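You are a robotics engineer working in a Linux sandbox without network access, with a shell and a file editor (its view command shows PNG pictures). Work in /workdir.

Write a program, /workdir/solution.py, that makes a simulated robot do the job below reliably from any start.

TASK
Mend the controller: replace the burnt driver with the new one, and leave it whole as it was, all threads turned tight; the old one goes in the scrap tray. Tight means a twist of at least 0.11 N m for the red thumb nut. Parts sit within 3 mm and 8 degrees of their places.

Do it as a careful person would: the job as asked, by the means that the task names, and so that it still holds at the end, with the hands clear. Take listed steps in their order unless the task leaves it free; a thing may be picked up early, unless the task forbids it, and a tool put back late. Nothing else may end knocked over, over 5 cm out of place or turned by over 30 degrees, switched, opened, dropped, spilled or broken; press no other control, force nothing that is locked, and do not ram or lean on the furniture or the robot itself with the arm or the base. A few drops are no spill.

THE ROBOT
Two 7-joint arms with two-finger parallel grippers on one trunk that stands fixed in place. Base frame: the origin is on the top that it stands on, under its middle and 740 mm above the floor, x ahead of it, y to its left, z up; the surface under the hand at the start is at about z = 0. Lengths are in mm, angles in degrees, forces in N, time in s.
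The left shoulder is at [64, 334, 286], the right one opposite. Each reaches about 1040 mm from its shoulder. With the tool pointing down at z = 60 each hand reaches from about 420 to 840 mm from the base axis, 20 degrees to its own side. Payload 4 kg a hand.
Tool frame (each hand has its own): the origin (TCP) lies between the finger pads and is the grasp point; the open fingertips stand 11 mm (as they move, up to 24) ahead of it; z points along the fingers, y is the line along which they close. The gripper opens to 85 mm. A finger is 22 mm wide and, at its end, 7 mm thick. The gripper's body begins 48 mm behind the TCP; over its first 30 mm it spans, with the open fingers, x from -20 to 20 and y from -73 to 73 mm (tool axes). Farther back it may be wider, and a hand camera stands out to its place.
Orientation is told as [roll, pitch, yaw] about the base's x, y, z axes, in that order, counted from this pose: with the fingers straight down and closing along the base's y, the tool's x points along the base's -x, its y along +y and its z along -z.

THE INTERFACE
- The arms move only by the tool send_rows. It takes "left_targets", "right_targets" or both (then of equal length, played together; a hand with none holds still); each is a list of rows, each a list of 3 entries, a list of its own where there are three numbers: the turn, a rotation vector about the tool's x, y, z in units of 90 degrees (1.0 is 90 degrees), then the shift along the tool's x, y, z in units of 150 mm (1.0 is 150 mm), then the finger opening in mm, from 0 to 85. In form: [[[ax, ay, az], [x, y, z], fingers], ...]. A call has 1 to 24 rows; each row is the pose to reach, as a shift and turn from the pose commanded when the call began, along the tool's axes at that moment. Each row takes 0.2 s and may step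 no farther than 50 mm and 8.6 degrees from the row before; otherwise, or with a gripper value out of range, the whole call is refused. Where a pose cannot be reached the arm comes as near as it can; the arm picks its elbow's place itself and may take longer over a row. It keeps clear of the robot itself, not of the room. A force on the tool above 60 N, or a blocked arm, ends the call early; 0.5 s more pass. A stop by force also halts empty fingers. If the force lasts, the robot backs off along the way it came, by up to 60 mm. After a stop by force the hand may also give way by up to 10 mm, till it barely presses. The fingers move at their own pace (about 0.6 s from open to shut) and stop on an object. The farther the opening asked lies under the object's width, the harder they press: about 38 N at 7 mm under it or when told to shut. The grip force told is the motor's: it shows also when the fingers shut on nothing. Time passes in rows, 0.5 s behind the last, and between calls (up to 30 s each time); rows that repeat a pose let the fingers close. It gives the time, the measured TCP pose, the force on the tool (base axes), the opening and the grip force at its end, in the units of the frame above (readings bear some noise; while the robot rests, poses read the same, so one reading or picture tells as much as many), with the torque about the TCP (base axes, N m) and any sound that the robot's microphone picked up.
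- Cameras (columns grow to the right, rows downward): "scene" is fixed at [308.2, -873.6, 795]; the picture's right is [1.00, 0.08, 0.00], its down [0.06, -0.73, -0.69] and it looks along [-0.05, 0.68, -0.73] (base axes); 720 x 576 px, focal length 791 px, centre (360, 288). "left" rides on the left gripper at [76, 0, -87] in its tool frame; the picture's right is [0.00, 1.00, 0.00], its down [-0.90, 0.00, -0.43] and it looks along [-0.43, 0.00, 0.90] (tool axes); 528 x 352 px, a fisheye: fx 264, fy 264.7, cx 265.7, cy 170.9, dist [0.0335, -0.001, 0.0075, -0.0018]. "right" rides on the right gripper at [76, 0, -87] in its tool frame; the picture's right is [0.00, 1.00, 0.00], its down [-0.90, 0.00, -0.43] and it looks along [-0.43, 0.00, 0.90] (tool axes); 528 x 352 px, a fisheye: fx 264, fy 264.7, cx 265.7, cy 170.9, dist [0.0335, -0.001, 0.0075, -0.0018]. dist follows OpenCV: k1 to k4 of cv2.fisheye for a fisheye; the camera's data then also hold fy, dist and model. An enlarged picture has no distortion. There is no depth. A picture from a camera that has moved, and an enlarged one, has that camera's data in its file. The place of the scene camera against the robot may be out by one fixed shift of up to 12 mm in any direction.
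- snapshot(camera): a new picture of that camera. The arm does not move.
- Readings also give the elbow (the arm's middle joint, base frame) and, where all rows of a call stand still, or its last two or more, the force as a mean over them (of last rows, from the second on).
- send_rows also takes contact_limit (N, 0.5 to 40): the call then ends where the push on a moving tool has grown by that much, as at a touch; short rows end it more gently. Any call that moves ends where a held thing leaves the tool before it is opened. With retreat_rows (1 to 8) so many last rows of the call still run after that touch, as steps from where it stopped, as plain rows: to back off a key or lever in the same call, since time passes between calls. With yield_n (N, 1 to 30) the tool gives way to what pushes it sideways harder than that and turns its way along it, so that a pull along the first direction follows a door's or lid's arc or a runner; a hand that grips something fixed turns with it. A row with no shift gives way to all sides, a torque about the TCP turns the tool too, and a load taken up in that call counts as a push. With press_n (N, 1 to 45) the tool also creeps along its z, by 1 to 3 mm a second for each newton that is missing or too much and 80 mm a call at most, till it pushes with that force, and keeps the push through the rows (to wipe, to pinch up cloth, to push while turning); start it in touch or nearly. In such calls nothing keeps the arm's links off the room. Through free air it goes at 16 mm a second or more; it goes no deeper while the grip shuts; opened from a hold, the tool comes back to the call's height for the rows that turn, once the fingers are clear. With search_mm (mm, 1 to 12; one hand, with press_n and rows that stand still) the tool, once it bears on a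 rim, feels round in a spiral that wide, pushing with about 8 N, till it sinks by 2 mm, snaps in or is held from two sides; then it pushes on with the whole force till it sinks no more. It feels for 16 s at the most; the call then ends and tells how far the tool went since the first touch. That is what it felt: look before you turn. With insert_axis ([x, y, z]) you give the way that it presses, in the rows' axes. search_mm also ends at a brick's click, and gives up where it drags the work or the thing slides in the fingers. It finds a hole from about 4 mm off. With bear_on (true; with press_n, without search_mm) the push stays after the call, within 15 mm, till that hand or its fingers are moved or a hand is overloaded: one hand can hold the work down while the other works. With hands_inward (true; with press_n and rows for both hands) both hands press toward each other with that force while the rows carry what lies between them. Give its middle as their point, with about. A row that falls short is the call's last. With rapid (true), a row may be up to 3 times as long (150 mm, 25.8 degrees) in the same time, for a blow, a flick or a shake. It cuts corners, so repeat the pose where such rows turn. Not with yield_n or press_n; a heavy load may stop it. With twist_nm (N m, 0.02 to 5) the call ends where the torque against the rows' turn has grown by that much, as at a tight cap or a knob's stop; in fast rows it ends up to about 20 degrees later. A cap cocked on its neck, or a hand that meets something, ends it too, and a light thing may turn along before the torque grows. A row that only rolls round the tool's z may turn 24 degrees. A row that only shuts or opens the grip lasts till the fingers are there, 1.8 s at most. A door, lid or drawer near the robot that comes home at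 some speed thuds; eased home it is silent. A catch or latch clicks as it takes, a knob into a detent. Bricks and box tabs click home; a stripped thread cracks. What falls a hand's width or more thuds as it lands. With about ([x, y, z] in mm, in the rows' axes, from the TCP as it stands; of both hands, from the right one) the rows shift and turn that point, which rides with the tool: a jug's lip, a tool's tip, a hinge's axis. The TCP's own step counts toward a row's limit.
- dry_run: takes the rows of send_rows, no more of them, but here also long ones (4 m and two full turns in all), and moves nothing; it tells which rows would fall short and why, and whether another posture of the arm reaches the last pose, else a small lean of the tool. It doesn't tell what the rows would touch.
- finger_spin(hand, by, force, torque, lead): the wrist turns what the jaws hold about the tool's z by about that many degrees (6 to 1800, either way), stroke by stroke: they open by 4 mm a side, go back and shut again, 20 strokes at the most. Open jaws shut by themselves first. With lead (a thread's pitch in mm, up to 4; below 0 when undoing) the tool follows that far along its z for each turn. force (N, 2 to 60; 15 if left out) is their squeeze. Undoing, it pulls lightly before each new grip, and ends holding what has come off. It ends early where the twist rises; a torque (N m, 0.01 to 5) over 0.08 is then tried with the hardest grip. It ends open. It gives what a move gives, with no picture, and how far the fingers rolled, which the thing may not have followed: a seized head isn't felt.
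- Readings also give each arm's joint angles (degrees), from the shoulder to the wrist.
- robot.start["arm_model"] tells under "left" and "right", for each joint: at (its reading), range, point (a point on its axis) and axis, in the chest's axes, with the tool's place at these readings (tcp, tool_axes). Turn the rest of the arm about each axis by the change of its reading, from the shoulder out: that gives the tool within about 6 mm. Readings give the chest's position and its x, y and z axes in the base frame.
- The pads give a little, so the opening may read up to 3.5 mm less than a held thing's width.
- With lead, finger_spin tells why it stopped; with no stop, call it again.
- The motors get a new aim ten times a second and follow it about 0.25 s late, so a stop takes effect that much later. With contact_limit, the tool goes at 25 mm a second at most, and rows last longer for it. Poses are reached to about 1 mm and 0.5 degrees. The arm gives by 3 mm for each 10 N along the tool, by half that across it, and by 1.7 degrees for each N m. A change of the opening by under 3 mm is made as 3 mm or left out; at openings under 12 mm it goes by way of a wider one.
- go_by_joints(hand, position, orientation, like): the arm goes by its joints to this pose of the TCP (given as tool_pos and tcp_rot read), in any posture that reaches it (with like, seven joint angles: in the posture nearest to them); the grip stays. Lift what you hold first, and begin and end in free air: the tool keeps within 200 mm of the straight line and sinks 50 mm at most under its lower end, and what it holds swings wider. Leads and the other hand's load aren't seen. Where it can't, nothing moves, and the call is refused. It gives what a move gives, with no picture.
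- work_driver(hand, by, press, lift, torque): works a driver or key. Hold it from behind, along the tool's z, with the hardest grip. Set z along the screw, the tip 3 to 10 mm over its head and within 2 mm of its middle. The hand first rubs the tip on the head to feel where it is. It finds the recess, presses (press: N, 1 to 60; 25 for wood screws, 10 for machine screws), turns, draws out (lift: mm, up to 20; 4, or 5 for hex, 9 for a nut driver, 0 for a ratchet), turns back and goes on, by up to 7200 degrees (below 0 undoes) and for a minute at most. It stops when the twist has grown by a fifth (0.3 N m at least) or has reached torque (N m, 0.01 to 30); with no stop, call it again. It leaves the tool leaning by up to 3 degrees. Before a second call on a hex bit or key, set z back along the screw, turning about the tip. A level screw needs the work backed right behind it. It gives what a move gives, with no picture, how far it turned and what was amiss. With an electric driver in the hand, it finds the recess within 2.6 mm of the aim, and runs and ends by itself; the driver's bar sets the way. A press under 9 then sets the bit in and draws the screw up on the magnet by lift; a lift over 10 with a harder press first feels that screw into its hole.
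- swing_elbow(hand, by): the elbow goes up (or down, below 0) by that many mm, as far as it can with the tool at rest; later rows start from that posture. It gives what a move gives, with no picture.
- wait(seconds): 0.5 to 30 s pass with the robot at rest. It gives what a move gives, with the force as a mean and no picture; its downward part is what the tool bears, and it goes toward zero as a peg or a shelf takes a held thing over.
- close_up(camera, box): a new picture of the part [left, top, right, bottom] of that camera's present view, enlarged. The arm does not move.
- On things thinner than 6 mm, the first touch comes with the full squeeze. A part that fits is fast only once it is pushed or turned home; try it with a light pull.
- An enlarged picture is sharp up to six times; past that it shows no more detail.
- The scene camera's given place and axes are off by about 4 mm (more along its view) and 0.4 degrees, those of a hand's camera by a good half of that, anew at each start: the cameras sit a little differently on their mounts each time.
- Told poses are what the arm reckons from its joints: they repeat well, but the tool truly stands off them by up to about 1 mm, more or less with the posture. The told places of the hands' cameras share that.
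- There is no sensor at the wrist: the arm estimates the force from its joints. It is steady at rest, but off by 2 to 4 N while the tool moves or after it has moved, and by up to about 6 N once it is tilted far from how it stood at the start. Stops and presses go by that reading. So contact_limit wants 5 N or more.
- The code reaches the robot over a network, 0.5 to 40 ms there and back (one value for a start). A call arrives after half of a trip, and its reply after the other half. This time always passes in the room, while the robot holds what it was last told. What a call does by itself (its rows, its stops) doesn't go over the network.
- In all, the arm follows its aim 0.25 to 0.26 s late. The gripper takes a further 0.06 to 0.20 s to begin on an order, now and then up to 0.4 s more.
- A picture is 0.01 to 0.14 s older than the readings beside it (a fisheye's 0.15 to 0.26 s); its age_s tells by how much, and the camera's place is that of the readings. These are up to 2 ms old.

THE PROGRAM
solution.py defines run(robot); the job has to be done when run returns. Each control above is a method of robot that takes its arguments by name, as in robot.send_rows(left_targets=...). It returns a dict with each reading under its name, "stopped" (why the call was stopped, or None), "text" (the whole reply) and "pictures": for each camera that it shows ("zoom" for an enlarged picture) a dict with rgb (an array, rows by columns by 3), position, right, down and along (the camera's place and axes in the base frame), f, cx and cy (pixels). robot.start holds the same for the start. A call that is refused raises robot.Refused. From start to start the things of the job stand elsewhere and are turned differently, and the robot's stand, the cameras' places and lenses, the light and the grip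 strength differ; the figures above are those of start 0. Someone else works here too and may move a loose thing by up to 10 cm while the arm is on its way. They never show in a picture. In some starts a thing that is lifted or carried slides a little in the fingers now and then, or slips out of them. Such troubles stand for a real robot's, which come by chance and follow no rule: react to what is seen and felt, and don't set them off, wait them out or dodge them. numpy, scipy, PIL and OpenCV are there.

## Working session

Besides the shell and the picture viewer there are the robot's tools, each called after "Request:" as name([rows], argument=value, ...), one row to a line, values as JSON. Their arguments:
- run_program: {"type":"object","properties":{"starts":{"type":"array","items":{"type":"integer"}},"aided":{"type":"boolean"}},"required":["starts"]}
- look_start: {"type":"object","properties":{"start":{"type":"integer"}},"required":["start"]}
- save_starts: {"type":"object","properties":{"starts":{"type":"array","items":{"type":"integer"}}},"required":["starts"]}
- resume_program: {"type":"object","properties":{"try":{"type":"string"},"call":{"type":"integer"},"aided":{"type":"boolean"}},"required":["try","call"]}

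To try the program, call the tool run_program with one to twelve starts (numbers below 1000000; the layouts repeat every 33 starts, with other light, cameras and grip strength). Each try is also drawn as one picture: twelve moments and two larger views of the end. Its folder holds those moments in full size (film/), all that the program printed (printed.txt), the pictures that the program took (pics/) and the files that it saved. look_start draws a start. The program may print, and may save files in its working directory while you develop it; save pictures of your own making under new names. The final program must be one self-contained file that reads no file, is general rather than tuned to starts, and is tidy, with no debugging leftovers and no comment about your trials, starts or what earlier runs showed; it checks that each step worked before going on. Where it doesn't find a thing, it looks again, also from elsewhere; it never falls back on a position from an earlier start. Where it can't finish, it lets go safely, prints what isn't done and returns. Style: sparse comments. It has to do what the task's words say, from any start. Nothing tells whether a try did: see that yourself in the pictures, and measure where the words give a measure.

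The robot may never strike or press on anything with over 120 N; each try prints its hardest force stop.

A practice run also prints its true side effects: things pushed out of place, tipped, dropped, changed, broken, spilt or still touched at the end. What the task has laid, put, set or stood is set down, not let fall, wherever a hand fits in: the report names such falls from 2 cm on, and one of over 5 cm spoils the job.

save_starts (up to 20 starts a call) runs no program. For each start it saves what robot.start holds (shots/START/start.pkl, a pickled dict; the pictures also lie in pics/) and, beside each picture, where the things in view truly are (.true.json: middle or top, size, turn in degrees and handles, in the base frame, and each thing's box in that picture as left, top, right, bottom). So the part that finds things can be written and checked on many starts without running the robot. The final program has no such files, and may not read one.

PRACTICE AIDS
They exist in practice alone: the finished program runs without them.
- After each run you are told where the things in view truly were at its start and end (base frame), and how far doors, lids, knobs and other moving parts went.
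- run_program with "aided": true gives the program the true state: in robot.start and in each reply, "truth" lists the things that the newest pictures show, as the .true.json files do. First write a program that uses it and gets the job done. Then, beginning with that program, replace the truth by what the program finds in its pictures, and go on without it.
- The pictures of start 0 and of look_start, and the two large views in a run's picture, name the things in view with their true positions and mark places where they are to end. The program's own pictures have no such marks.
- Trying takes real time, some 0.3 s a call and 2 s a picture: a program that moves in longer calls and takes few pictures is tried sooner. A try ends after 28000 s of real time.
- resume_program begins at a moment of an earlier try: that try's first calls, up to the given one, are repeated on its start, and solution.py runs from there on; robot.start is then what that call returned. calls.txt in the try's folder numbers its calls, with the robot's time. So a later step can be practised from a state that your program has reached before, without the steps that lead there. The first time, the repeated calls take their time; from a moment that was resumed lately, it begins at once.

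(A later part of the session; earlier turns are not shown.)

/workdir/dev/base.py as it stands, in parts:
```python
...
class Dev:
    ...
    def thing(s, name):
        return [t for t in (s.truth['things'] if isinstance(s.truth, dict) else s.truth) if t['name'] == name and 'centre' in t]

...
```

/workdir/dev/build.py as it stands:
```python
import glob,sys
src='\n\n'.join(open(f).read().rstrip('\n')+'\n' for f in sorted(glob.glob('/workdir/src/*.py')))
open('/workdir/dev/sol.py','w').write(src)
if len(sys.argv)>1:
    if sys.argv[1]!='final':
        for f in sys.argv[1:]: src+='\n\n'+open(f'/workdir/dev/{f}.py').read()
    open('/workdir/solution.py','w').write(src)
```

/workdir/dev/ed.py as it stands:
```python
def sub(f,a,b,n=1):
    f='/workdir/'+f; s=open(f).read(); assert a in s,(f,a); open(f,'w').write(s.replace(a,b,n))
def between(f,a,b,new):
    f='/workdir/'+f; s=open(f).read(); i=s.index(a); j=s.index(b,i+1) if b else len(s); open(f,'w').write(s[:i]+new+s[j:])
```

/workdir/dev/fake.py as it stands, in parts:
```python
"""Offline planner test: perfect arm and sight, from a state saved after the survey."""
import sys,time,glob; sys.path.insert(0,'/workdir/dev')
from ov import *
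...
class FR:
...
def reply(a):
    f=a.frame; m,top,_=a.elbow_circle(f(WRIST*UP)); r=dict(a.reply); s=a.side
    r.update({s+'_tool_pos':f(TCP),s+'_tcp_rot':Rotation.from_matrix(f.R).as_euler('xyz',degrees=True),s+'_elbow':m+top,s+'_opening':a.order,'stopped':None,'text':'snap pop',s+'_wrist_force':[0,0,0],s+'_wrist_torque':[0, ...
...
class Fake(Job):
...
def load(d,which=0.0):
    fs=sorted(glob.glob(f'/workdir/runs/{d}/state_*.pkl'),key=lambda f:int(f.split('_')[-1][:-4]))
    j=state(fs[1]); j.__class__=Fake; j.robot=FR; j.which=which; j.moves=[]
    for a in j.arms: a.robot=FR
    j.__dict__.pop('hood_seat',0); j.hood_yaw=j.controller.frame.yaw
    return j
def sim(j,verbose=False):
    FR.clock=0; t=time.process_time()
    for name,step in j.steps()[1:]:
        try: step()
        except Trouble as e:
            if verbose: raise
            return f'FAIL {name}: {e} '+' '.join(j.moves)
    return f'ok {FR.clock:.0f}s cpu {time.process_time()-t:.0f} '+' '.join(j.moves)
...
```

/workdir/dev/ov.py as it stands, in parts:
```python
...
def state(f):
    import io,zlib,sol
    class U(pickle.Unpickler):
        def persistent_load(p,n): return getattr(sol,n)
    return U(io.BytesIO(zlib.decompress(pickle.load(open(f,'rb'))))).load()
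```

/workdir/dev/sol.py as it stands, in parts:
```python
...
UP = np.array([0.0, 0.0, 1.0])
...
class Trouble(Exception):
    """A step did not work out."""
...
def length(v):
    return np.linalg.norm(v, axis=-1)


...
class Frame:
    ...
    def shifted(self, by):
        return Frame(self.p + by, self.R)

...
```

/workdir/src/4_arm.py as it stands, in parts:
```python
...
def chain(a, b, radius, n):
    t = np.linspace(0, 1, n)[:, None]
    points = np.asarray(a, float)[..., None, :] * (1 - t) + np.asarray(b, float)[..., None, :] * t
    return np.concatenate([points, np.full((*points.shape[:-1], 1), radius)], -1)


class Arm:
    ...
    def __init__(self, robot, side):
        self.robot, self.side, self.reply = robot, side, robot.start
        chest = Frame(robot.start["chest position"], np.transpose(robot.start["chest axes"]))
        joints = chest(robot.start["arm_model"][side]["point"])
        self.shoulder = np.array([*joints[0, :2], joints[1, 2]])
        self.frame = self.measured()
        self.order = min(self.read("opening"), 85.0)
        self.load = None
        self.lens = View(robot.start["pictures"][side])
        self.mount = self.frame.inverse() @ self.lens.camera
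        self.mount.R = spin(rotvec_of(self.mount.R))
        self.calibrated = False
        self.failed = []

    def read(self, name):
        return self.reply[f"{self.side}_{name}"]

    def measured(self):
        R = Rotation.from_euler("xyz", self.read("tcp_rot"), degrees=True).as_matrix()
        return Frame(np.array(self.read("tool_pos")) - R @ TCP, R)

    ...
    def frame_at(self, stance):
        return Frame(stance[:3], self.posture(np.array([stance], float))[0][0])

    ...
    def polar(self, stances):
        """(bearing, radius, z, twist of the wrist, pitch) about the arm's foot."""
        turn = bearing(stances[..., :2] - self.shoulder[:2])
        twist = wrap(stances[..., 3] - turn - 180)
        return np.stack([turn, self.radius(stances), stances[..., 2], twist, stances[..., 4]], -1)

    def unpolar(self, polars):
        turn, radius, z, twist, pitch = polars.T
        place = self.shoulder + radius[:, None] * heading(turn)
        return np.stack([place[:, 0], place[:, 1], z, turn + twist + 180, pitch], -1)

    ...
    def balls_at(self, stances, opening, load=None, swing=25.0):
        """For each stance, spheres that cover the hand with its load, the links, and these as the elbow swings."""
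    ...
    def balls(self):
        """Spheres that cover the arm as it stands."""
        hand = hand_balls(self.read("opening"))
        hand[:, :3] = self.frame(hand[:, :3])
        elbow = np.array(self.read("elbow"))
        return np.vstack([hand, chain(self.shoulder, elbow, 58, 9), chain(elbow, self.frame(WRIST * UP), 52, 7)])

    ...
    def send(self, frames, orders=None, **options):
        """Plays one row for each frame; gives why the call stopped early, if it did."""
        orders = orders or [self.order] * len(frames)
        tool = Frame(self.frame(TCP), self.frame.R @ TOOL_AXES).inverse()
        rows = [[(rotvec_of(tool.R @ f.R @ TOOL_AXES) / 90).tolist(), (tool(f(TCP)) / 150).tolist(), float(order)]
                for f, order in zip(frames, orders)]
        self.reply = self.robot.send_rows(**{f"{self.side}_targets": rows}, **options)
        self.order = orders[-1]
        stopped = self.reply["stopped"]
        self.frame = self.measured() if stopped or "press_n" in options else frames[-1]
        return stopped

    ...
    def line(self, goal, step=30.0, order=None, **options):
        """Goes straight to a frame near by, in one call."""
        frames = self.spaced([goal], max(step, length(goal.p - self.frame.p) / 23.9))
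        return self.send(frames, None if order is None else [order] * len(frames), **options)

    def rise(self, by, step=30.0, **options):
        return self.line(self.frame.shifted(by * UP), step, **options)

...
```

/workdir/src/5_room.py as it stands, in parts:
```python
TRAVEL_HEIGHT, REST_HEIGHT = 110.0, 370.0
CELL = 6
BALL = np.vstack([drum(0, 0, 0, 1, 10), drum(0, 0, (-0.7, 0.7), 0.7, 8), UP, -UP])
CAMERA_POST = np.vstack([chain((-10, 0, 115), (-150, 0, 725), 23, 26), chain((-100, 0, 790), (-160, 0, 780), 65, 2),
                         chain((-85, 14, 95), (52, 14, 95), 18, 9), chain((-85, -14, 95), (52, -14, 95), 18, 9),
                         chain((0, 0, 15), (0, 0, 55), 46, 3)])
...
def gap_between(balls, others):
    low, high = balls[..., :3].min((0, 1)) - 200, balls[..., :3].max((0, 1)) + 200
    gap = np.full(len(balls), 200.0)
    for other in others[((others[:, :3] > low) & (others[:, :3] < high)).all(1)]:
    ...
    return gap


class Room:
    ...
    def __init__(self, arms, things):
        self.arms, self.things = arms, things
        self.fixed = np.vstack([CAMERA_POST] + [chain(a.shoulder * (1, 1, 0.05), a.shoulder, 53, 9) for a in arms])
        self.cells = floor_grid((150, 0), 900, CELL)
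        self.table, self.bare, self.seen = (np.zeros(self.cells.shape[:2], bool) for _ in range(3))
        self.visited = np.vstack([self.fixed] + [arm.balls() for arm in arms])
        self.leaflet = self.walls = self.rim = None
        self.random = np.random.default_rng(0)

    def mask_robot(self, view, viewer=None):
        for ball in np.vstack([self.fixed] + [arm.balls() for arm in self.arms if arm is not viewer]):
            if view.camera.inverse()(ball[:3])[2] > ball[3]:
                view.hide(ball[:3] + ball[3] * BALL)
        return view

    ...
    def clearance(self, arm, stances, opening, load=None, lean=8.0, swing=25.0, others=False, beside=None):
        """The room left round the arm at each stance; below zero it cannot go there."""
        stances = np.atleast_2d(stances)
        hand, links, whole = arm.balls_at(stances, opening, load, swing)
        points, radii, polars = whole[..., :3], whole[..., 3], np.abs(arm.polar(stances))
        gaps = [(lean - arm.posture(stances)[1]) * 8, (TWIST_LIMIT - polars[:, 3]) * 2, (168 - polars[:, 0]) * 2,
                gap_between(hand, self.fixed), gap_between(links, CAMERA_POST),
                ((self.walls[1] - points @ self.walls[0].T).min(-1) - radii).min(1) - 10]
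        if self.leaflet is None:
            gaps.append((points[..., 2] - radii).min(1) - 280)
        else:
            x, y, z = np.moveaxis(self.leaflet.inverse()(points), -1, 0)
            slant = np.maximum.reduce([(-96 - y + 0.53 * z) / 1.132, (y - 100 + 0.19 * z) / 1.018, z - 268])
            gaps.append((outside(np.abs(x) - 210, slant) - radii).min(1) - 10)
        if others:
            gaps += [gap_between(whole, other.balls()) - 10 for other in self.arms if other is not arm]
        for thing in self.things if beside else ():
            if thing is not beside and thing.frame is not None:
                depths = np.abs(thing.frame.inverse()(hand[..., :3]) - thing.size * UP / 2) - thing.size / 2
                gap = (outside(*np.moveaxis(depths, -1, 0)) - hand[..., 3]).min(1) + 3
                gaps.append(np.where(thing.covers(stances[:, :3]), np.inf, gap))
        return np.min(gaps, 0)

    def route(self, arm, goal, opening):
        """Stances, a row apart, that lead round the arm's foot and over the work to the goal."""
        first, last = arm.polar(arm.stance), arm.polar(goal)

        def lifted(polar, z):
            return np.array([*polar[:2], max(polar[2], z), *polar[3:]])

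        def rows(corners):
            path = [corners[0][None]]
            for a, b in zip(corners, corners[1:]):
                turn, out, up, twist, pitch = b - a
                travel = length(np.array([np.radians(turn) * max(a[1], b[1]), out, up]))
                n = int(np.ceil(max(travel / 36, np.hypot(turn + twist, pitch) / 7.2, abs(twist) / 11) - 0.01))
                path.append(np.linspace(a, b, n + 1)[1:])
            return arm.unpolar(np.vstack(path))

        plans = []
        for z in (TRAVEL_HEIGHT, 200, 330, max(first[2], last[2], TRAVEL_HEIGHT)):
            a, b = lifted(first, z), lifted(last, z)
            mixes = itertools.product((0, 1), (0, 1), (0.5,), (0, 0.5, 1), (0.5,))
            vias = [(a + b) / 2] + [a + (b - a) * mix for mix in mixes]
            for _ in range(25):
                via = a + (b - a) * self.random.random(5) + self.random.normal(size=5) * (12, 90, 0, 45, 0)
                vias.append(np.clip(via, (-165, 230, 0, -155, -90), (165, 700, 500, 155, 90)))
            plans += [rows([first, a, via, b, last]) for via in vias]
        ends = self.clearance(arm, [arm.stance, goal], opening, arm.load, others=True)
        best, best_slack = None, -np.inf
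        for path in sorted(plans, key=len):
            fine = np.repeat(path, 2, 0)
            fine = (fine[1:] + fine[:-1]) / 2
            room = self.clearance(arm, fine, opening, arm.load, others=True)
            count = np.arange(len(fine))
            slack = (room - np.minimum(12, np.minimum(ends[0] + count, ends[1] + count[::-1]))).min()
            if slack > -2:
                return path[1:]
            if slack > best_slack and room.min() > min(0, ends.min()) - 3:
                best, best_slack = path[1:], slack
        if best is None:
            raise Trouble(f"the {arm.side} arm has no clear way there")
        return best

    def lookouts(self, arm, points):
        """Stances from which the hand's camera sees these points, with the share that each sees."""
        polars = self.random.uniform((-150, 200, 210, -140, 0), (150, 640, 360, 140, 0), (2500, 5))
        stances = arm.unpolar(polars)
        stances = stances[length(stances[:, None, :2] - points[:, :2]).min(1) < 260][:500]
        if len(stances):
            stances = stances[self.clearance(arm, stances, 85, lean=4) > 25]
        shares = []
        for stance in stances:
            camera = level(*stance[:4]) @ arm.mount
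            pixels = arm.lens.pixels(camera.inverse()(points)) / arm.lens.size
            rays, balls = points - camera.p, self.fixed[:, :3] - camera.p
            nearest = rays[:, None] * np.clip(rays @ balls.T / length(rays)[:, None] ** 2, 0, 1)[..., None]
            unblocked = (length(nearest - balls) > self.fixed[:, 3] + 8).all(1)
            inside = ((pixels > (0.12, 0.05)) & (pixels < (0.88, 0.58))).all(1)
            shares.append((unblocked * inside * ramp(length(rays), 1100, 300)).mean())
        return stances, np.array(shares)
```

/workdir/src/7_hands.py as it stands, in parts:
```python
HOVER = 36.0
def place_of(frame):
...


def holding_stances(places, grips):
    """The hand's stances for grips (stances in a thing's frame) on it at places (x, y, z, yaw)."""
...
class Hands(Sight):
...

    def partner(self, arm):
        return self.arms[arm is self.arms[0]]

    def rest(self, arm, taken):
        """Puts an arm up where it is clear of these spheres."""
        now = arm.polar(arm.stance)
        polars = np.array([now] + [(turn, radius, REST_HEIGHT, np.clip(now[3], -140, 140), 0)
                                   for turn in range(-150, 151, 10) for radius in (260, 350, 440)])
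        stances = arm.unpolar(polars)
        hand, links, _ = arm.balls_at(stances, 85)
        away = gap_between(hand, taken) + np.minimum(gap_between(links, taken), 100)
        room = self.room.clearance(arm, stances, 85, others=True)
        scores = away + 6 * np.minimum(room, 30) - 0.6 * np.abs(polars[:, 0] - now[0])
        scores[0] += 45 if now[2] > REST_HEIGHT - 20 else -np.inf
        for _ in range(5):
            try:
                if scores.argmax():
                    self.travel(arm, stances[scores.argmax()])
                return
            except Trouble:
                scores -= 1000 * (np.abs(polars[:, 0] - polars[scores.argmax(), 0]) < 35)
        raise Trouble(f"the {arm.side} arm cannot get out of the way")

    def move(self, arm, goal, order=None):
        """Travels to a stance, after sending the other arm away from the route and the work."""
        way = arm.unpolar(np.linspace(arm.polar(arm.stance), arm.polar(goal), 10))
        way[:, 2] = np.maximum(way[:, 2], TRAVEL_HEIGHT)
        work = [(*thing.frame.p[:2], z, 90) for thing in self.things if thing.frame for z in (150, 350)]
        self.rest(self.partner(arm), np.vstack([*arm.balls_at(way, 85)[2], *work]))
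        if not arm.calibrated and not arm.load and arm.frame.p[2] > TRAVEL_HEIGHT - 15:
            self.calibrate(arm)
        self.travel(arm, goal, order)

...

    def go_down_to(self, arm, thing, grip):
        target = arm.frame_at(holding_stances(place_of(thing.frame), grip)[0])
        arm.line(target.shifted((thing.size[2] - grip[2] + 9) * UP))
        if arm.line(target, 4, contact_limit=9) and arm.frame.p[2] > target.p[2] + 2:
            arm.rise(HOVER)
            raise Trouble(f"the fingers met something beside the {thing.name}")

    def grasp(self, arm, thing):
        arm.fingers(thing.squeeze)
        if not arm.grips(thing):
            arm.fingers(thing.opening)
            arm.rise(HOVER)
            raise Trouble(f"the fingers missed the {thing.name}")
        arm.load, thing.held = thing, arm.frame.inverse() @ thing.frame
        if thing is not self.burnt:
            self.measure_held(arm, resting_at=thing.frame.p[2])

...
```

```bash
cd /workdir && cat > /tmp/e1.py <<'EOF'
import sys; sys.path.insert(0,'/workdir/dev')
from ed import *
sub('src/4_arm.py','''        stopped = self.reply["stopped"]
        self.frame = self.measured() if stopped or "press_n" in options else frames[-1]
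''','''        stopped, reached = self.reply["stopped"], self.measured()
        fell_short = length(reached.p - frames[-1].p) > 3 + 0.7 * length(self.read("wrist_force"))
        self.frame = reached if stopped or fell_short or "press_n" in options else frames[-1]
''')
sub('src/5_room.py','''        self.fixed = np.vstack([CAMERA_POST] + [chain(a.shoulder * (1, 1, 0.05), a.shoulder, 53, 9) for a in arms])
''','''        self.fixed = np.vstack([CAMERA_POST] + [arm.foot for arm in arms])
''')
sub('src/4_arm.py','''        self.frame = self.measured()
        self.order''','''        self.foot = chain(self.shoulder * (1, 1, 0.05), self.shoulder + 35 * UP, 53, 10)
        self.frame = self.measured()
        self.order''')
sub('src/5_room.py','''        hand, links, whole = arm.balls_at(stances, opening, load, swing)
''','''        hand, links, whole = arm.balls_at(stances, opening, load, swing)
        partner = self.partner(arm)
''')
sub('src/5_room.py','gap_between(links, CAMERA_POST),','gap_between(links, CAMERA_POST), gap_between(whole, partner.foot) - 15,')
sub('src/5_room.py','''            gaps += [gap_between(whole, other.balls()) - 10 for other in self.arms if other is not arm]''','''            gaps.append(gap_between(whole, partner.balls()) - 10)''')
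sub('src/5_room.py','''    def mask_robot(''','''    def partner(self, arm):
        return self.arms[arm is self.arms[0]]

    def mask_robot(''')
sub('src/7_hands.py','''    def partner(self, arm):
        return self.arms[arm is self.arms[0]]

''','')
sub('src/7_hands.py','self.partner(arm)','self.room.partner(arm)',5)
between('src/5_room.py','    def route(','    def lookouts(','''    def route(self, arm, goal, opening):
        """Stances, a row apart, that lead round the arm's foot and over the work to the goal."""
        first, last = arm.polar(arm.stance), arm.polar(goal)
        ends = self.clearance(arm, [arm.stance, goal], opening, arm.load, others=True)

        def lifted(polar, z):
            return np.array([*polar[:2], max(polar[2], z), *polar[3:]])

        def rows(vias):
            corners = [first, lifted(first, TRAVEL_HEIGHT), *vias, lifted(last, TRAVEL_HEIGHT), last]
            path = [first[None]]
            for a, b in zip(corners, corners[1:]):
                turn, out, up, twist, pitch = b - a
                travel = length(np.array([np.radians(turn) * max(a[1], b[1]), out, up]))
                n = int(np.ceil(max(travel / 36, np.hypot(turn + twist, pitch) / 7.2, abs(twist) / 11) - 0.01))
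                path.append(np.linspace(a, b, n + 1)[1:])
            return arm.unpolar(np.vstack(path))

        def judged(vias):
            """How much room the way lacks in all, and the least that it has."""
            fine = np.repeat(rows(vias), 2, 0)
            room = self.clearance(arm, (fine[1:] + fine[:-1]) / 2, opening, arm.load, others=True)
            count = np.arange(len(room))
            wanted = np.minimum(12, np.minimum(ends[0] + count, ends[1] + count[::-1])) - 2
            return length(np.maximum(wanted - room, 0)), room.min(), vias

        a, b = lifted(first, TRAVEL_HEIGHT), lifted(last, TRAVEL_HEIGHT)
        plans = [np.linspace(a, b, 5)[1:4]] + [np.linspace(lifted(a, z), lifted(b, z), 3) for z in (200, REST_HEIGHT)]
        for mix in itertools.product((0, 1), (0, 1), (0, 1), (0, 0.5, 1), (0.5,)):
            via = a + (b - a) * mix
            plans.append(np.array([(a + via) / 2, via, (via + b) / 2]))
        plans.sort(key=lambda vias: len(rows(vias)))
        best = judged(plans.pop(0))
        for count in range(600):
            lack, least, vias = best
            if lack == 0 or count > 200 and least > min(3, ends.min()):
                break
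            nudge = self.random.normal(size=(self.random.choice((1, 3)), 5)) * (15, 80, 60, 50, 5)
            nudge *= self.random.random() * (self.random.random(nudge.shape) < 0.4) * 2
            vias = plans.pop(0) if plans else np.clip(vias + nudge, *VIA_LIMITS)
            best = min(best, judged(vias), key=lambda result: result[0])
        if best[1] < min(0, ends.min()) - 3:
            raise Trouble(f"the {arm.side} arm has no clear way there")
        return rows(best[2])[1:]

''')
sub('src/5_room.py','CELL = 6\n','VIA_LIMITS = (-165, 200, TRAVEL_HEIGHT, -155, -60), (165, 760, 450, 155, 60)\nCELL = 6\n')
between('src/7_hands.py','    def rest(','    def move(','''    def rest(self, arm, taken):
        """Puts an arm up where it is clear of these spheres, without passing a wall or the camera's post."""
        now = arm.polar(arm.stance)
        turns = np.arange(-150, 151, 10)
        polars = np.array([now] + [(turn, radius, REST_HEIGHT, np.clip(now[3], -140, 140), 0)
                                   for turn in turns for radius in (260, 350, 440, 530)])
        stances = arm.unpolar(polars)
        hand, links, _ = arm.balls_at(stances, 85)
        room = self.room.clearance(arm, stances, 85, others=True)
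        gap = np.minimum(gap_between(links, taken), 100)
        scores = gap_between(hand, taken) + gap + 6 * np.minimum(np.minimum(room, gap), 30)
        scores -= 0.6 * np.abs(polars[:, 0] - now[0]) + 0.1 * np.abs(polars[:, 1] - 350) + 1000 * (room < 0)
        for barred in turns[self.room.clearance(arm, stances[1:], 85).reshape(len(turns), -1).max(1) < 5]:
            scores -= 400 * ((polars[:, 0] - barred) * (now[0] - barred) < 0)
        scores[0] += 45 if now[2] > REST_HEIGHT - 20 else -np.inf
        for _ in range(5):
            try:
                if scores.argmax():
                    self.travel(arm, stances[scores.argmax()])
                return
            except Trouble:
                scores -= 1000 * (np.abs(polars[:, 0] - polars[scores.argmax(), 0]) < 35)
        raise Trouble(f"the {arm.side} arm cannot get out of the way")

''')
between('src/7_hands.py','    def go_down_to(','    def grasp(','''    def go_down_to(self, arm, thing, grip):
        stance = holding_stances(place_of(thing.frame), grip)[0]
        target = arm.frame_at(stance)
        arm.line(target.shifted((thing.size[2] - grip[2] + 9) * UP))
        stopped = arm.line(target, 4, contact_limit=9)
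        if arm.frame.p[2] > target.p[2] + 2:
            arm.failed.append(stance)
            arm.rise(HOVER)
            raise Trouble(f"the fingers {'met something at' if stopped else 'do not reach'} the {thing.name}")

''')
EOF
python3 /tmp/e1.py && python3 dev/build.py && cd dev && (time python3 fake.py 023_start15 023_start16 023_start12 023_start17 021_start5 > /tmp/a.txt & python3 fake.py 021_start0 021_start3 021_start8 021_start27 > /tmp/b.txt; wait; cat /tmp/a.txt /tmp/b.txt)
```

```text
Traceback (most recent call last):
  File "/workdir/dev/fake.py", line 46, in <module>
    for d in sys.argv[1:]: print(d,sim(load(d)),flush=True)
                                   ~~~^^^^^^^^^
  File "/workdir/dev/fake.py", line 40, in sim
    try: step()
         ~~~~^^
  File "/workdir/dev/sol.py", line 1600, in <lambda>
    ("take off the first thumb nut", lambda: self.unscrew(first)),
                                             ~~~~~~~~~~~~^^^^^^^
  File "/workdir/dev/sol.py", line 1373, in unscrew
    arm, grip, half = self.approach(nut, lambda: self.choose_stroke(nut, nut.frame))
                      ~~~~~~~~~~~~~^^^^^^^^^^^^^^^^^^^^^^^^^^^^^^^^^^^^^^^^^^^^^^^^^
  File "/workdir/dev/sol.py", line 1127, in approach
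    arm, grip, *more = choose()
                       ~~~~~~^^
  File "/workdir/dev/sol.py", line 1373, in <lambda>
    arm, grip, half = self.approach(nut, lambda: self.choose_stroke(nut, nut.frame))
                                                 ~~~~~~~~~~~~~~~~~~^^^^^^^^^^^^^^^^
  File "/workdir/dev/sol.py", line 1330, in choose_stroke
    yaw, half, worth = self.stroke_room(arm, nut, seat)
                       ~~~~~~~~~~~~~~~~^^^^^^^^^^^^^^^^
  File "/workdir/dev/sol.py", line 1320, in stroke_room
    turning = self.room.clearance(arm, stances, STROKE_OPENING, lean=2.5, swing=0.8 * np.abs(swept) + 10)
  File "/workdir/dev/sol.py", line 754, in clearance
    gap_between(hand, self.fixed), gap_between(links, CAMERA_POST), gap_between(whole, partner.foot) - 15,
                                                                                       ^^^^^^^^^^^^
AttributeError: 'Arm' object has no attribute 'foot'. Did you mean: 'robot'?
Traceback (most recent call last):
  File "/workdir/dev/fake.py", line 46, in <module>
    for d in sys.argv[1:]: print(d,sim(load(d)),flush=True)
                                   ~~~^^^^^^^^^
  File "/workdir/dev/fake.py", line 40, in sim
    try: step()
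         ~~~~^^
  File "/workdir/dev/sol.py", line 1600, in <lambda>
    ("take off the first thumb nut", lambda: self.unscrew(first)),
                                             ~~~~~~~~~~~~^^^^^^^
  File "/workdir/dev/sol.py", line 1373, in unscrew
    arm, grip, half = self.approach(nut, lambda: self.choose_stroke(nut, nut.frame))
                      ~~~~~~~~~~~~~^^^^^^^^^^^^^^^^^^^^^^^^^^^^^^^^^^^^^^^^^^^^^^^^^
  File "/workdir/dev/sol.py", line 1127, in approach
    arm, grip, *more = choose()
                       ~~~~~~^^
  File "/workdir/dev/sol.py", line 1373, in <lambda>
    arm, grip, half = self.approach(nut, lambda: self.choose_stroke(nut, nut.frame))
                                                 ~~~~~~~~~~~~~~~~~~^^^^^^^^^^^^^^^^
  File "/workdir/dev/sol.py", line 1330, in choose_stroke
    yaw, half, worth = self.stroke_room(arm, nut, seat)
                       ~~~~~~~~~~~~~~~~^^^^^^^^^^^^^^^^
  File "/workdir/dev/sol.py", line 1320, in stroke_room
    turning = self.room.clearance(arm, stances, STROKE_OPENING, lean=2.5, swing=0.8 * np.abs(swept) + 10)
  File "/workdir/dev/sol.py", line 754, in clearance
    gap_between(hand, self.fixed), gap_between(links, CAMERA_POST), gap_between(whole, partner.foot) - 15,
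                                                                                       ^^^^^^^^^^^^
AttributeError: 'Arm' object has no attribute 'foot'. Did you mean: 'robot'?

real	0m0.562s
user	0m0.523s
sys	0m0.037s
```

```bash
cd /workdir && python3 - <<'EOF'
import sys; sys.path.insert(0,'/workdir/dev')
from ed import *
between('dev/fake.py','    j=state(fs[1])','def sim(','''    o=state(fs[1]); FR.start=pickle.load(open(f'/workdir/shots/{int(d.split("start")[1])%33}/start.pkl','rb')); j=Fake(FR); j.which=which; j.moves=[]
    for a,b in zip(j.arms,o.arms):
        for k in ('frame','reply','order','mount'): setattr(a,k,getattr(b,k))
    for a,b in zip(j.things,o.things): a.frame=b.frame
    for k in ('table','bare','seen','leaflet','walls','rim'): setattr(j.room,k,getattr(o.room,k))
    j.hood_yaw=j.controller.frame.yaw; j.home=j.controller.frame
    return j
''')
EOF
cd dev && (time python3 fake.py 023_start15 023_start16 023_start12 023_start17 021_start5 > /tmp/a.txt 2>&1 & python3 fake.py 021_start0 021_start3 021_start8 021_start27 > /tmp/b.txt 2>&1; wait; tail -n 8 /tmp/a.txt /tmp/b.txt)
```

```text
==> /tmp/a.txt <==
023_start15 ok 438s cpu 20 tL(330,-108) tL(276,-342) hL(204,-54) bR(381,-404) nR(456,-252) nR(286,-215) hR(286,-215) tR(240,-72)
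023_start16 ok 447s cpu 12 tL(294,-162) tL(132,-162) hL(186,-72) bL(366,-216) bR(374,-379) nR(402,-270) nL(244,-270) hL(244,-270)
023_start12 ok 435s cpu 6 tL(132,-180) tL(258,-144) hL(186,-54) bL(330,-180) bR(409,-372) nL(230,-302) hL(230,-302)
023_start17 ok 430s cpu 7 tL(294,-180) tL(114,-144) hL(438,-252) bL(343,-331) nR(186,-90) nL(208,-262) hL(208,-262)
021_start5 ok 395s cpu 4 tR(222,234) tR(456,270) hR(204,378) bR(117,124) nR(327,297) hR(327,297)

==> /tmp/b.txt <==
021_start0 ok 426s cpu 11 tL(150,-72) tL(240,-54) hL(6,-162) bL(339,-301) nR(366,-162) nL(208,-176) hL(208,-176)
021_start3 ok 436s cpu 7 tL(60,-162) tL(312,-288) hL(-30,-162) bL(96,-90) bR(395,-381) nL(199,-238) hL(199,-238)
021_start8 ok 385s cpu 5 tR(258,18) tR(222,90) hR(258,-162) bR(86,145) nR(142,-44) hR(142,-44)
021_start27 ok 405s cpu 5 tR(114,126) tR(294,288) hR(222,378) bR(225,-55) nR(236,172) hR(236,172)
real	0m50.384s
user	0m49.198s
sys	0m0.706s
```

```bash
cd /workdir && python3 dev/build.py hook
```

```text
(no output)
```

Request:
run_program(starts=[1,22,23,24,25,26,28,29,30,31,32,3], aided=true)

```text
start 1: the program ran to its end; ended at 8 s after 9 calls; force stops 0; side effects: none; picture: runs/024_start1/film.png
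truly, at the start (base frame, mm): plotter controller middle [90.0, -158.0, 33.0], turned 83.0 degrees; fan hood middle [90.0, -158.0, 36.0], turned 83.0 degrees; driver middle [5.0, 143.0, 11.0], turned 101.0 degrees; red thumb nut middle [84.0, -214.0, 63.0], turned 83.0 degrees; red thumb nut middle [97.0, -103.0, 63.0], turned 83.0 degrees; scrap tray top [181.0, 57.0, 4.0], turned 124.0 degrees; scrap tray middle [181.0, 57.0, 14.0], turned 124.0 degrees; spares holder middle [155.0, 215.0, 6.0], turned 90.0 degrees
truly, at the end (base frame, mm): plotter controller middle [90.0, -158.0, 33.0], turned 83.0 degrees; fan hood middle [90.0, -158.0, 36.0], turned 83.0 degrees; driver middle [5.0, 143.0, 11.0], turned 101.0 degrees; red thumb nut middle [84.0, -214.0, 63.0], turned 83.0 degrees; red thumb nut middle [97.0, -103.0, 63.0], turned 83.0 degrees; scrap tray top [181.0, 57.0, 4.0], turned 124.0 degrees; scrap tray middle [181.0, 57.0, 14.0], turned 124.0 degrees; leaflet middle [-204.0, 135.0, 133.0], turned 103.0 degrees; spares holder middle [155.0, 215.0, 6.0], turned 90.0 degrees
take off the first thumb nut: neither hand has room to turn a thumb nut
take off the first thumb nut: neither hand has room to turn a thumb nut
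take off the first thumb nut: neither hand has room to turn a thumb nut
Not done: take off the first thumb nut; take off the second thumb nut; take off the hood; find the burnt drive

start 22: the program ran to its end; ended at 413 s after 262 calls; force stops 0; side effects: none; picture: runs/024_start22/film.png
truly, at the start (base frame, mm): plotter controller middle [151.0, -181.0, 33.0], turned -62.0 degrees; fan hood middle [151.0, -181.0, 36.0], turned -62.0 degrees; driver middle [234.0, -313.0, 11.0], turned 99.0 degrees; red thumb nut middle [125.0, -132.0, 63.0], turned -62.0 degrees; red thumb nut middle [178.0, -230.0, 63.0], turned -62.0 degrees; scrap tray top [322.0, -267.0, 4.0], turned 54.0 degrees; leaflet middle [535.0, -137.0, 133.0], turned -34.0 degrees; spares holder middle [325.0, -474.0, 6.0], turned -45.0 degrees; scrap tray middle [322.0, -267.0, 14.0], turned 54.0 degrees
truly, at the end (base frame, mm): plotter controller middle [150.0, -182.0, 33.0], turned -62.0 degrees; fan hood middle [150.0, -182.0, 36.0], turned -62.0 degrees; red thumb nut middle [240.0, -108.0, 7.0], turned 85.0 degrees; red thumb nut middle [167.0, -215.0, 67.0], turned 106.0 degrees; burnt driver middle [306.0, -281.0, 15.0], turned -60.0 degrees; scrap tray top [322.0, -267.0, 4.0], turned 54.0 degrees; scrap tray middle [322.0, -267.0, 14.0], turned 54.0 degrees; spares holder middle [325.0, -474.0, 6.0], turned -45.0 degrees; leaflet middle [535.0, -137.0, 133.0], turned -34.0 degrees
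tighten the second thumb nut: a thumb nut is no longer between the fingers
tighten the second thumb nut: a thumb nut is no longer between the fingers
tighten the second thumb nut: the thumb nut cannot be made out
Not done: tighten the second thumb nut; tighten the first thumb nut; take the hands away

start 23: the program ran to its end; ended at 764 s after 405 calls; force stops 0; side effects: none; picture: runs/024_start23/film.png
truly, at the start (base frame, mm): plotter controller middle [180.0, -202.0, 33.0], turned -86.0 degrees; fan hood middle [180.0, -202.0, 36.0], turned -86.0 degrees; driver middle [338.0, -328.0, 11.0], turned -111.0 degrees; red thumb nut middle [175.0, -146.0, 63.0], turned -86.0 degrees; red thumb nut middle [184.0, -257.0, 63.0], turned -86.0 degrees; scrap tray top [424.0, -389.0, 4.0], turned -45.0 degrees; leaflet middle [328.0, -31.0, 133.0], turned -52.0 degrees; scrap tray middle [424.0, -389.0, 14.0], turned -45.0 degrees; spares holder middle [325.0, -474.0, 6.0], turned -45.0 degrees
truly, at the end (base frame, mm): plotter controller middle [177.0, -200.0, 33.0], turned -88.0 degrees; fan hood middle [177.0, -200.0, 36.0], turned -88.0 degrees; driver middle [176.0, -168.0, 34.0], turned -88.0 degrees; driver middle [178.0, -232.0, 34.0], turned -88.0 degrees; driver middle [177.0, -200.0, 32.0], turned -88.0 degrees; red thumb nut middle [175.0, -144.0, 63.0], turned -6.0 degrees; red thumb nut middle [179.0, -256.0, 63.0], turned 125.0 degrees; burnt driver middle [414.0, -376.0, 15.0], turned -120.0 degrees; scrap tray top [424.0, -389.0, 4.0], turned -45.0 degrees; leaflet middle [328.0, -31.0, 133.0], turned -52.0 degrees
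The controller is mended.

start 24: the program ran to its end; ended at 661 s after 337 calls; force stops 0; side effects: none; picture: runs/024_start24/film.png
truly, at the start (base frame, mm): plotter controller middle [194.0, -109.0, 33.0], turned -46.0 degrees; fan hood middle [194.0, -109.0, 36.0], turned -46.0 degrees; driver middle [312.0, -574.0, 11.0], turned 58.0 degrees; red thumb nut middle [155.0, -69.0, 63.0], turned -46.0 degrees; red thumb nut middle [233.0, -150.0, 63.0], turned -46.0 degrees; scrap tray top [238.0, -320.0, 4.0], turned -109.0 degrees; leaflet middle [334.0, 7.0, 133.0], turned -46.0 degrees; spares holder middle [325.0, -474.0, 6.0], turned -45.0 degrees; scrap tray middle [238.0, -320.0, 14.0], turned -109.0 degrees
truly, at the end (base frame, mm): plotter controller middle [197.0, -109.0, 33.0], turned -46.0 degrees; fan hood middle [197.0, -109.0, 36.0], turned -46.0 degrees; red thumb nut middle [158.0, -69.0, 63.0], turned 31.0 degrees; red thumb nut middle [236.0, -149.0, 63.0], turned 43.0 degrees; burnt driver middle [242.0, -302.0, 15.0], turned -60.0 degrees; scrap tray top [238.0, -320.0, 4.0], turned -109.0 degrees; leaflet middle [334.0, 7.0, 133.0], turned -46.0 degrees
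The controller is mended.

start 25: the program ran to its end; ended at 639 s after 333 calls; force stops 0; side effects: none; picture: runs/024_start25/film.png
truly, at the start (base frame, mm): plotter controller middle [250.0, 198.0, 33.0], turned -135.0 degrees; fan hood middle [250.0, 198.0, 36.0], turned -135.0 degrees; driver middle [254.0, 32.0, 11.0], turned -14.0 degrees; red thumb nut middle [289.0, 238.0, 63.0], turned -135.0 degrees; red thumb nut middle [211.0, 158.0, 63.0], turned -135.0 degrees; scrap tray top [79.0, 130.0, 4.0], turned -33.0 degrees; leaflet middle [521.0, 45.0, 133.0], turned -90.0 degrees; spares holder middle [95.0, -65.0, 6.0], turned -90.0 degrees; scrap tray middle [79.0, 130.0, 14.0], turned -33.0 degrees
truly, at the end (base frame, mm): plotter controller middle [251.0, 196.0, 33.0], turned -134.0 degrees; fan hood middle [252.0, 196.0, 36.0], turned -134.0 degrees; driver middle [251.0, 196.0, 32.0], turned -134.0 degrees; red thumb nut middle [290.0, 237.0, 63.0], turned -7.0 degrees; red thumb nut middle [212.0, 156.0, 63.0], turned 12.0 degrees; burnt driver middle [94.0, 116.0, 15.0], turned -120.0 degrees; scrap tray top [79.0, 130.0, 4.0], turned -33.0 degrees; spares holder middle [95.0, -65.0, 6.0], turned -90.0 degrees; scrap tray middle [79.0, 130.0, 14.0], turned -33.0 degrees
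put the hood back: the hood slipped out
The controller is mended.

start 26: the program ran to its end; ended at 651 s after 346 calls; force stops 0; side effects: none; picture: runs/024_start26/film.png
truly, at the start (base frame, mm): plotter controller middle [175.0, 137.0, 33.0], turned 137.0 degrees; fan hood middle [175.0, 137.0, 36.0], turned 137.0 degrees; driver middle [228.0, 420.0, 11.0], turned 168.0 degrees; red thumb nut middle [216.0, 99.0, 63.0], turned 137.0 degrees; red thumb nut middle [134.0, 175.0, 63.0], turned 137.0 degrees; spares holder middle [155.0, 315.0, 6.0], turned 90.0 degrees
truly, at the end (base frame, mm): plotter controller middle [175.0, 137.0, 33.0], turned 136.0 degrees; fan hood middle [175.0, 138.0, 36.0], turned 136.0 degrees; driver middle [175.0, 137.0, 32.0], turned 136.0 degrees; red thumb nut middle [215.0, 98.0, 63.0], turned 19.0 degrees; red thumb nut middle [134.0, 176.0, 63.0], turned -164.0 degrees; burnt driver middle [17.0, 124.0, 15.0], turned 150.0 degrees; scrap tray top [-2.0, 118.0, 4.0], turned -160.0 degrees; scrap tray middle [-2.0, 118.0, 14.0], turned -160.0 degrees
The controller is mended.

start 28: the program ran to its end; ended at 650 s after 345 calls; force stops 0; side effects: none; picture: runs/024_start28/film.png
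truly, at the start (base frame, mm): plotter controller middle [123.0, -90.0, 33.0], turned 2.0 degrees; fan hood middle [123.0, -90.0, 36.0], turned 2.0 degrees; driver middle [316.0, -368.0, 11.0], turned -159.0 degrees; red thumb nut middle [68.0, -92.0, 63.0], turned 2.0 degrees; red thumb nut middle [179.0, -88.0, 63.0], turned 2.0 degrees; scrap tray top [283.0, -247.0, 4.0], turned -16.0 degrees; leaflet middle [378.0, 44.0, 133.0], turned -47.0 degrees; scrap tray middle [283.0, -247.0, 14.0], turned -16.0 degrees; spares holder middle [254.0, -403.0, 6.0], turned -45.0 degrees
truly, at the end (base frame, mm): plotter controller middle [126.0, -87.0, 33.0], turned 0.0 degrees; fan hood middle [126.0, -87.0, 36.0], turned 1.0 degrees; driver middle [158.0, -87.0, 34.0], turned 0.0 degrees; driver middle [126.0, -87.0, 32.0], turned 0.0 degrees; red thumb nut middle [70.0, -87.0, 63.0], turned 74.0 degrees; red thumb nut middle [182.0, -87.0, 63.0], turned 42.0 degrees; burnt driver middle [260.0, -245.0, 15.0], turned 0.0 degrees; scrap tray top [284.0, -247.0, 4.0], turned -16.0 degrees; leaflet middle [378.0, 44.0, 133.0], turned -47.0 degrees
put the hood back: the right arm has no clear way there
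put the hood back: the right arm has no clear way there
The controller is mended.

start 29: the program ran to its end; ended at 641 s after 333 calls; force stops 0; side effects: none; picture: runs/024_start29/film.png
truly, at the start (base frame, mm): plotter controller middle [153.0, -121.0, 33.0], turned -92.0 degrees; fan hood middle [153.0, -121.0, 36.0], turned -92.0 degrees; driver middle [432.0, -516.0, 11.0], turned 11.0 degrees; red thumb nut middle [154.0, -65.0, 63.0], turned -92.0 degrees; red thumb nut middle [151.0, -177.0, 63.0], turned -92.0 degrees; scrap tray top [356.0, -282.0, 4.0], turned -78.0 degrees; leaflet middle [440.0, -73.0, 133.0], turned -47.0 degrees; spares holder middle [325.0, -474.0, 6.0], turned -45.0 degrees; scrap tray middle [356.0, -282.0, 14.0], turned -78.0 degrees
truly, at the end (base frame, mm): plotter controller middle [151.0, -118.0, 33.0], turned -92.0 degrees; fan hood middle [152.0, -119.0, 36.0], turned -92.0 degrees; driver middle [152.0, -86.0, 34.0], turned -92.0 degrees; driver middle [150.0, -150.0, 34.0], turned -92.0 degrees; driver middle [151.0, -118.0, 32.0], turned -92.0 degrees; red thumb nut middle [153.0, -62.0, 63.0], turned 50.0 degrees; red thumb nut middle [150.0, -174.0, 63.0], turned 105.0 degrees; burnt driver middle [356.0, -262.0, 15.0], turned -90.0 degrees; scrap tray top [356.0, -282.0, 4.0], turned -78.0 degrees; leaflet middle [440.0, -73.0, 133.0], turned -47.0 degrees
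The controller is mended.

start 30: the program ran to its end; ended at 750 s after 388 calls; force stops 0; side effects: none; picture: runs/024_start30/film.png
truly, at the start (base frame, mm): plotter controller middle [164.0, -94.0, 33.0], turned -84.0 degrees; fan hood middle [164.0, -94.0, 36.0], turned -84.0 degrees; driver middle [134.0, -224.0, 11.0], turned 126.0 degrees; red thumb nut middle [158.0, -39.0, 63.0], turned -84.0 degrees; red thumb nut middle [170.0, -150.0, 63.0], turned -84.0 degrees; scrap tray top [318.0, -283.0, 4.0], turned -45.0 degrees; leaflet middle [379.0, 12.0, 133.0], turned -46.0 degrees; scrap tray middle [318.0, -283.0, 14.0], turned -45.0 degrees; spares holder middle [219.0, -368.0, 6.0], turned -45.0 degrees
truly, at the end (base frame, mm): plotter controller middle [160.0, -94.0, 33.0], turned -83.0 degrees; fan hood middle [160.0, -95.0, 36.0], turned -83.0 degrees; driver middle [164.0, -126.0, 34.0], turned -83.0 degrees; driver middle [160.0, -94.0, 32.0], turned -83.0 degrees; red thumb nut middle [153.0, -39.0, 63.0], turned 86.0 degrees; red thumb nut middle [167.0, -150.0, 63.0], turned 15.0 degrees; burnt driver middle [302.0, -266.0, 15.0], turned -90.0 degrees; scrap tray top [318.0, -283.0, 4.0], turned -45.0 degrees; leaflet middle [379.0, 12.0, 133.0], turned -46.0 degrees
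The controller is mended.

start 31: the program ran to its end; ended at 742 s after 416 calls; force stops 0; side effects: none; picture: runs/024_start31/film.png
truly, at the start (base frame, mm): plotter controller middle [306.0, 417.0, 33.0], turned -118.0 degrees; fan hood middle [306.0, 417.0, 36.0], turned -118.0 degrees; driver middle [259.0, 178.0, 11.0], turned 124.0 degrees; red thumb nut middle [332.0, 466.0, 63.0], turned -118.0 degrees; red thumb nut middle [280.0, 367.0, 63.0], turned -118.0 degrees; scrap tray top [148.0, 145.0, 4.0], turned -9.0 degrees; leaflet middle [329.0, 28.0, 133.0], turned -126.0 degrees; scrap tray middle [148.0, 145.0, 14.0], turned -9.0 degrees
truly, at the end (base frame, mm): plotter controller middle [299.0, 417.0, 33.0], turned -121.0 degrees; fan hood middle [299.0, 417.0, 36.0], turned -120.0 degrees; red thumb nut middle [328.0, 465.0, 63.0], turned -55.0 degrees; red thumb nut middle [270.0, 369.0, 63.0], turned 33.0 degrees; burnt driver middle [124.0, 150.0, 15.0], turned -180.0 degrees; scrap tray top [148.0, 145.0, 4.0], turned -9.0 degrees; leaflet middle [329.0, 28.0, 133.0], turned -126.0 degrees
find the burnt driver: the controller cannot be made out
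put the burnt driver in the scrap tray: the fingers missed the burnt driver
The controller is mended.

start 32: the program ran to its end; ended at 129 s after 53 calls; force stops 0; side effects: none; picture: runs/024_start32/film.png
truly, at the start (base frame, mm): plotter controller middle [114.0, 181.0, 33.0], turned -99.0 degrees; fan hood middle [114.0, 181.0, 36.0], turned -99.0 degrees; driver middle [213.0, 14.0, 11.0], turned 71.0 degrees; red thumb nut middle [123.0, 236.0, 63.0], turned -99.0 degrees; red thumb nut middle [106.0, 126.0, 63.0], turned -99.0 degrees; scrap tray top [261.0, 175.0, 4.0], turned 119.0 degrees; leaflet middle [479.0, 181.0, 133.0], turned -82.0 degrees; scrap tray middle [261.0, 175.0, 14.0], turned 119.0 degrees; spares holder middle [95.0, -65.0, 6.0], turned -90.0 degrees
truly, at the end (base frame, mm): plotter controller middle [116.0, 179.0, 33.0], turned -97.0 degrees; fan hood middle [116.0, 179.0, 36.0], turned -97.0 degrees; driver middle [213.0, 14.0, 11.0], turned 71.0 degrees; red thumb nut middle [123.0, 235.0, 63.0], turned -97.0 degrees; red thumb nut middle [6.0, 180.0, 7.0], turned 41.0 degrees; scrap tray top [261.0, 175.0, 4.0], turned 119.0 degrees; scrap tray middle [261.0, 175.0, 14.0], turned 119.0 degrees; spares holder middle [95.0, -65.0, 6.0], turned -90.0 degrees
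take off the second thumb nut: neither hand has room to turn a thumb nut
take off the second thumb nut: neither hand has room to turn a thumb nut
take off the second thumb nut: neither hand has room to turn a thumb nut
Not done: take off the second thumb nut; take off the hood; find the burnt driver; put the burnt driver in the

start 3: the program ran to its end; ended at 683 s after 351 calls; force stops 0; side effects: none; picture: runs/024_start3/film.png
truly, at the start (base frame, mm): plotter controller middle [199.0, -236.0, 33.0], turned -77.0 degrees; fan hood middle [199.0, -236.0, 36.0], turned -77.0 degrees; driver middle [276.0, -358.0, 11.0], turned -27.0 degrees; red thumb nut middle [186.0, -182.0, 63.0], turned -77.0 degrees; red thumb nut middle [211.0, -291.0, 63.0], turned -77.0 degrees; scrap tray top [404.0, -403.0, 4.0], turned 115.0 degrees; leaflet middle [371.0, -123.0, 133.0], turned -46.0 degrees; scrap tray middle [404.0, -403.0, 14.0], turned 115.0 degrees; spares holder middle [325.0, -474.0, 6.0], turned -45.0 degrees
truly, at the end (base frame, mm): plotter controller middle [197.0, -236.0, 33.0], turned -80.0 degrees; fan hood middle [198.0, -236.0, 36.0], turned -80.0 degrees; driver middle [192.0, -205.0, 34.0], turned -80.0 degrees; driver middle [203.0, -268.0, 34.0], turned -80.0 degrees; driver middle [197.0, -236.0, 32.0], turned -80.0 degrees; red thumb nut middle [188.0, -181.0, 63.0], turned 10.0 degrees; red thumb nut middle [207.0, -291.0, 63.0], turned -1.0 degrees; burnt driver middle [394.0, -389.0, 15.0], turned -60.0 degrees; scrap tray top [404.0, -403.0, 4.0], turned 115.0 degrees; leaflet middle [371.0, -123.0, 133.0], turned -46.0 degrees
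The controller is mended.
```

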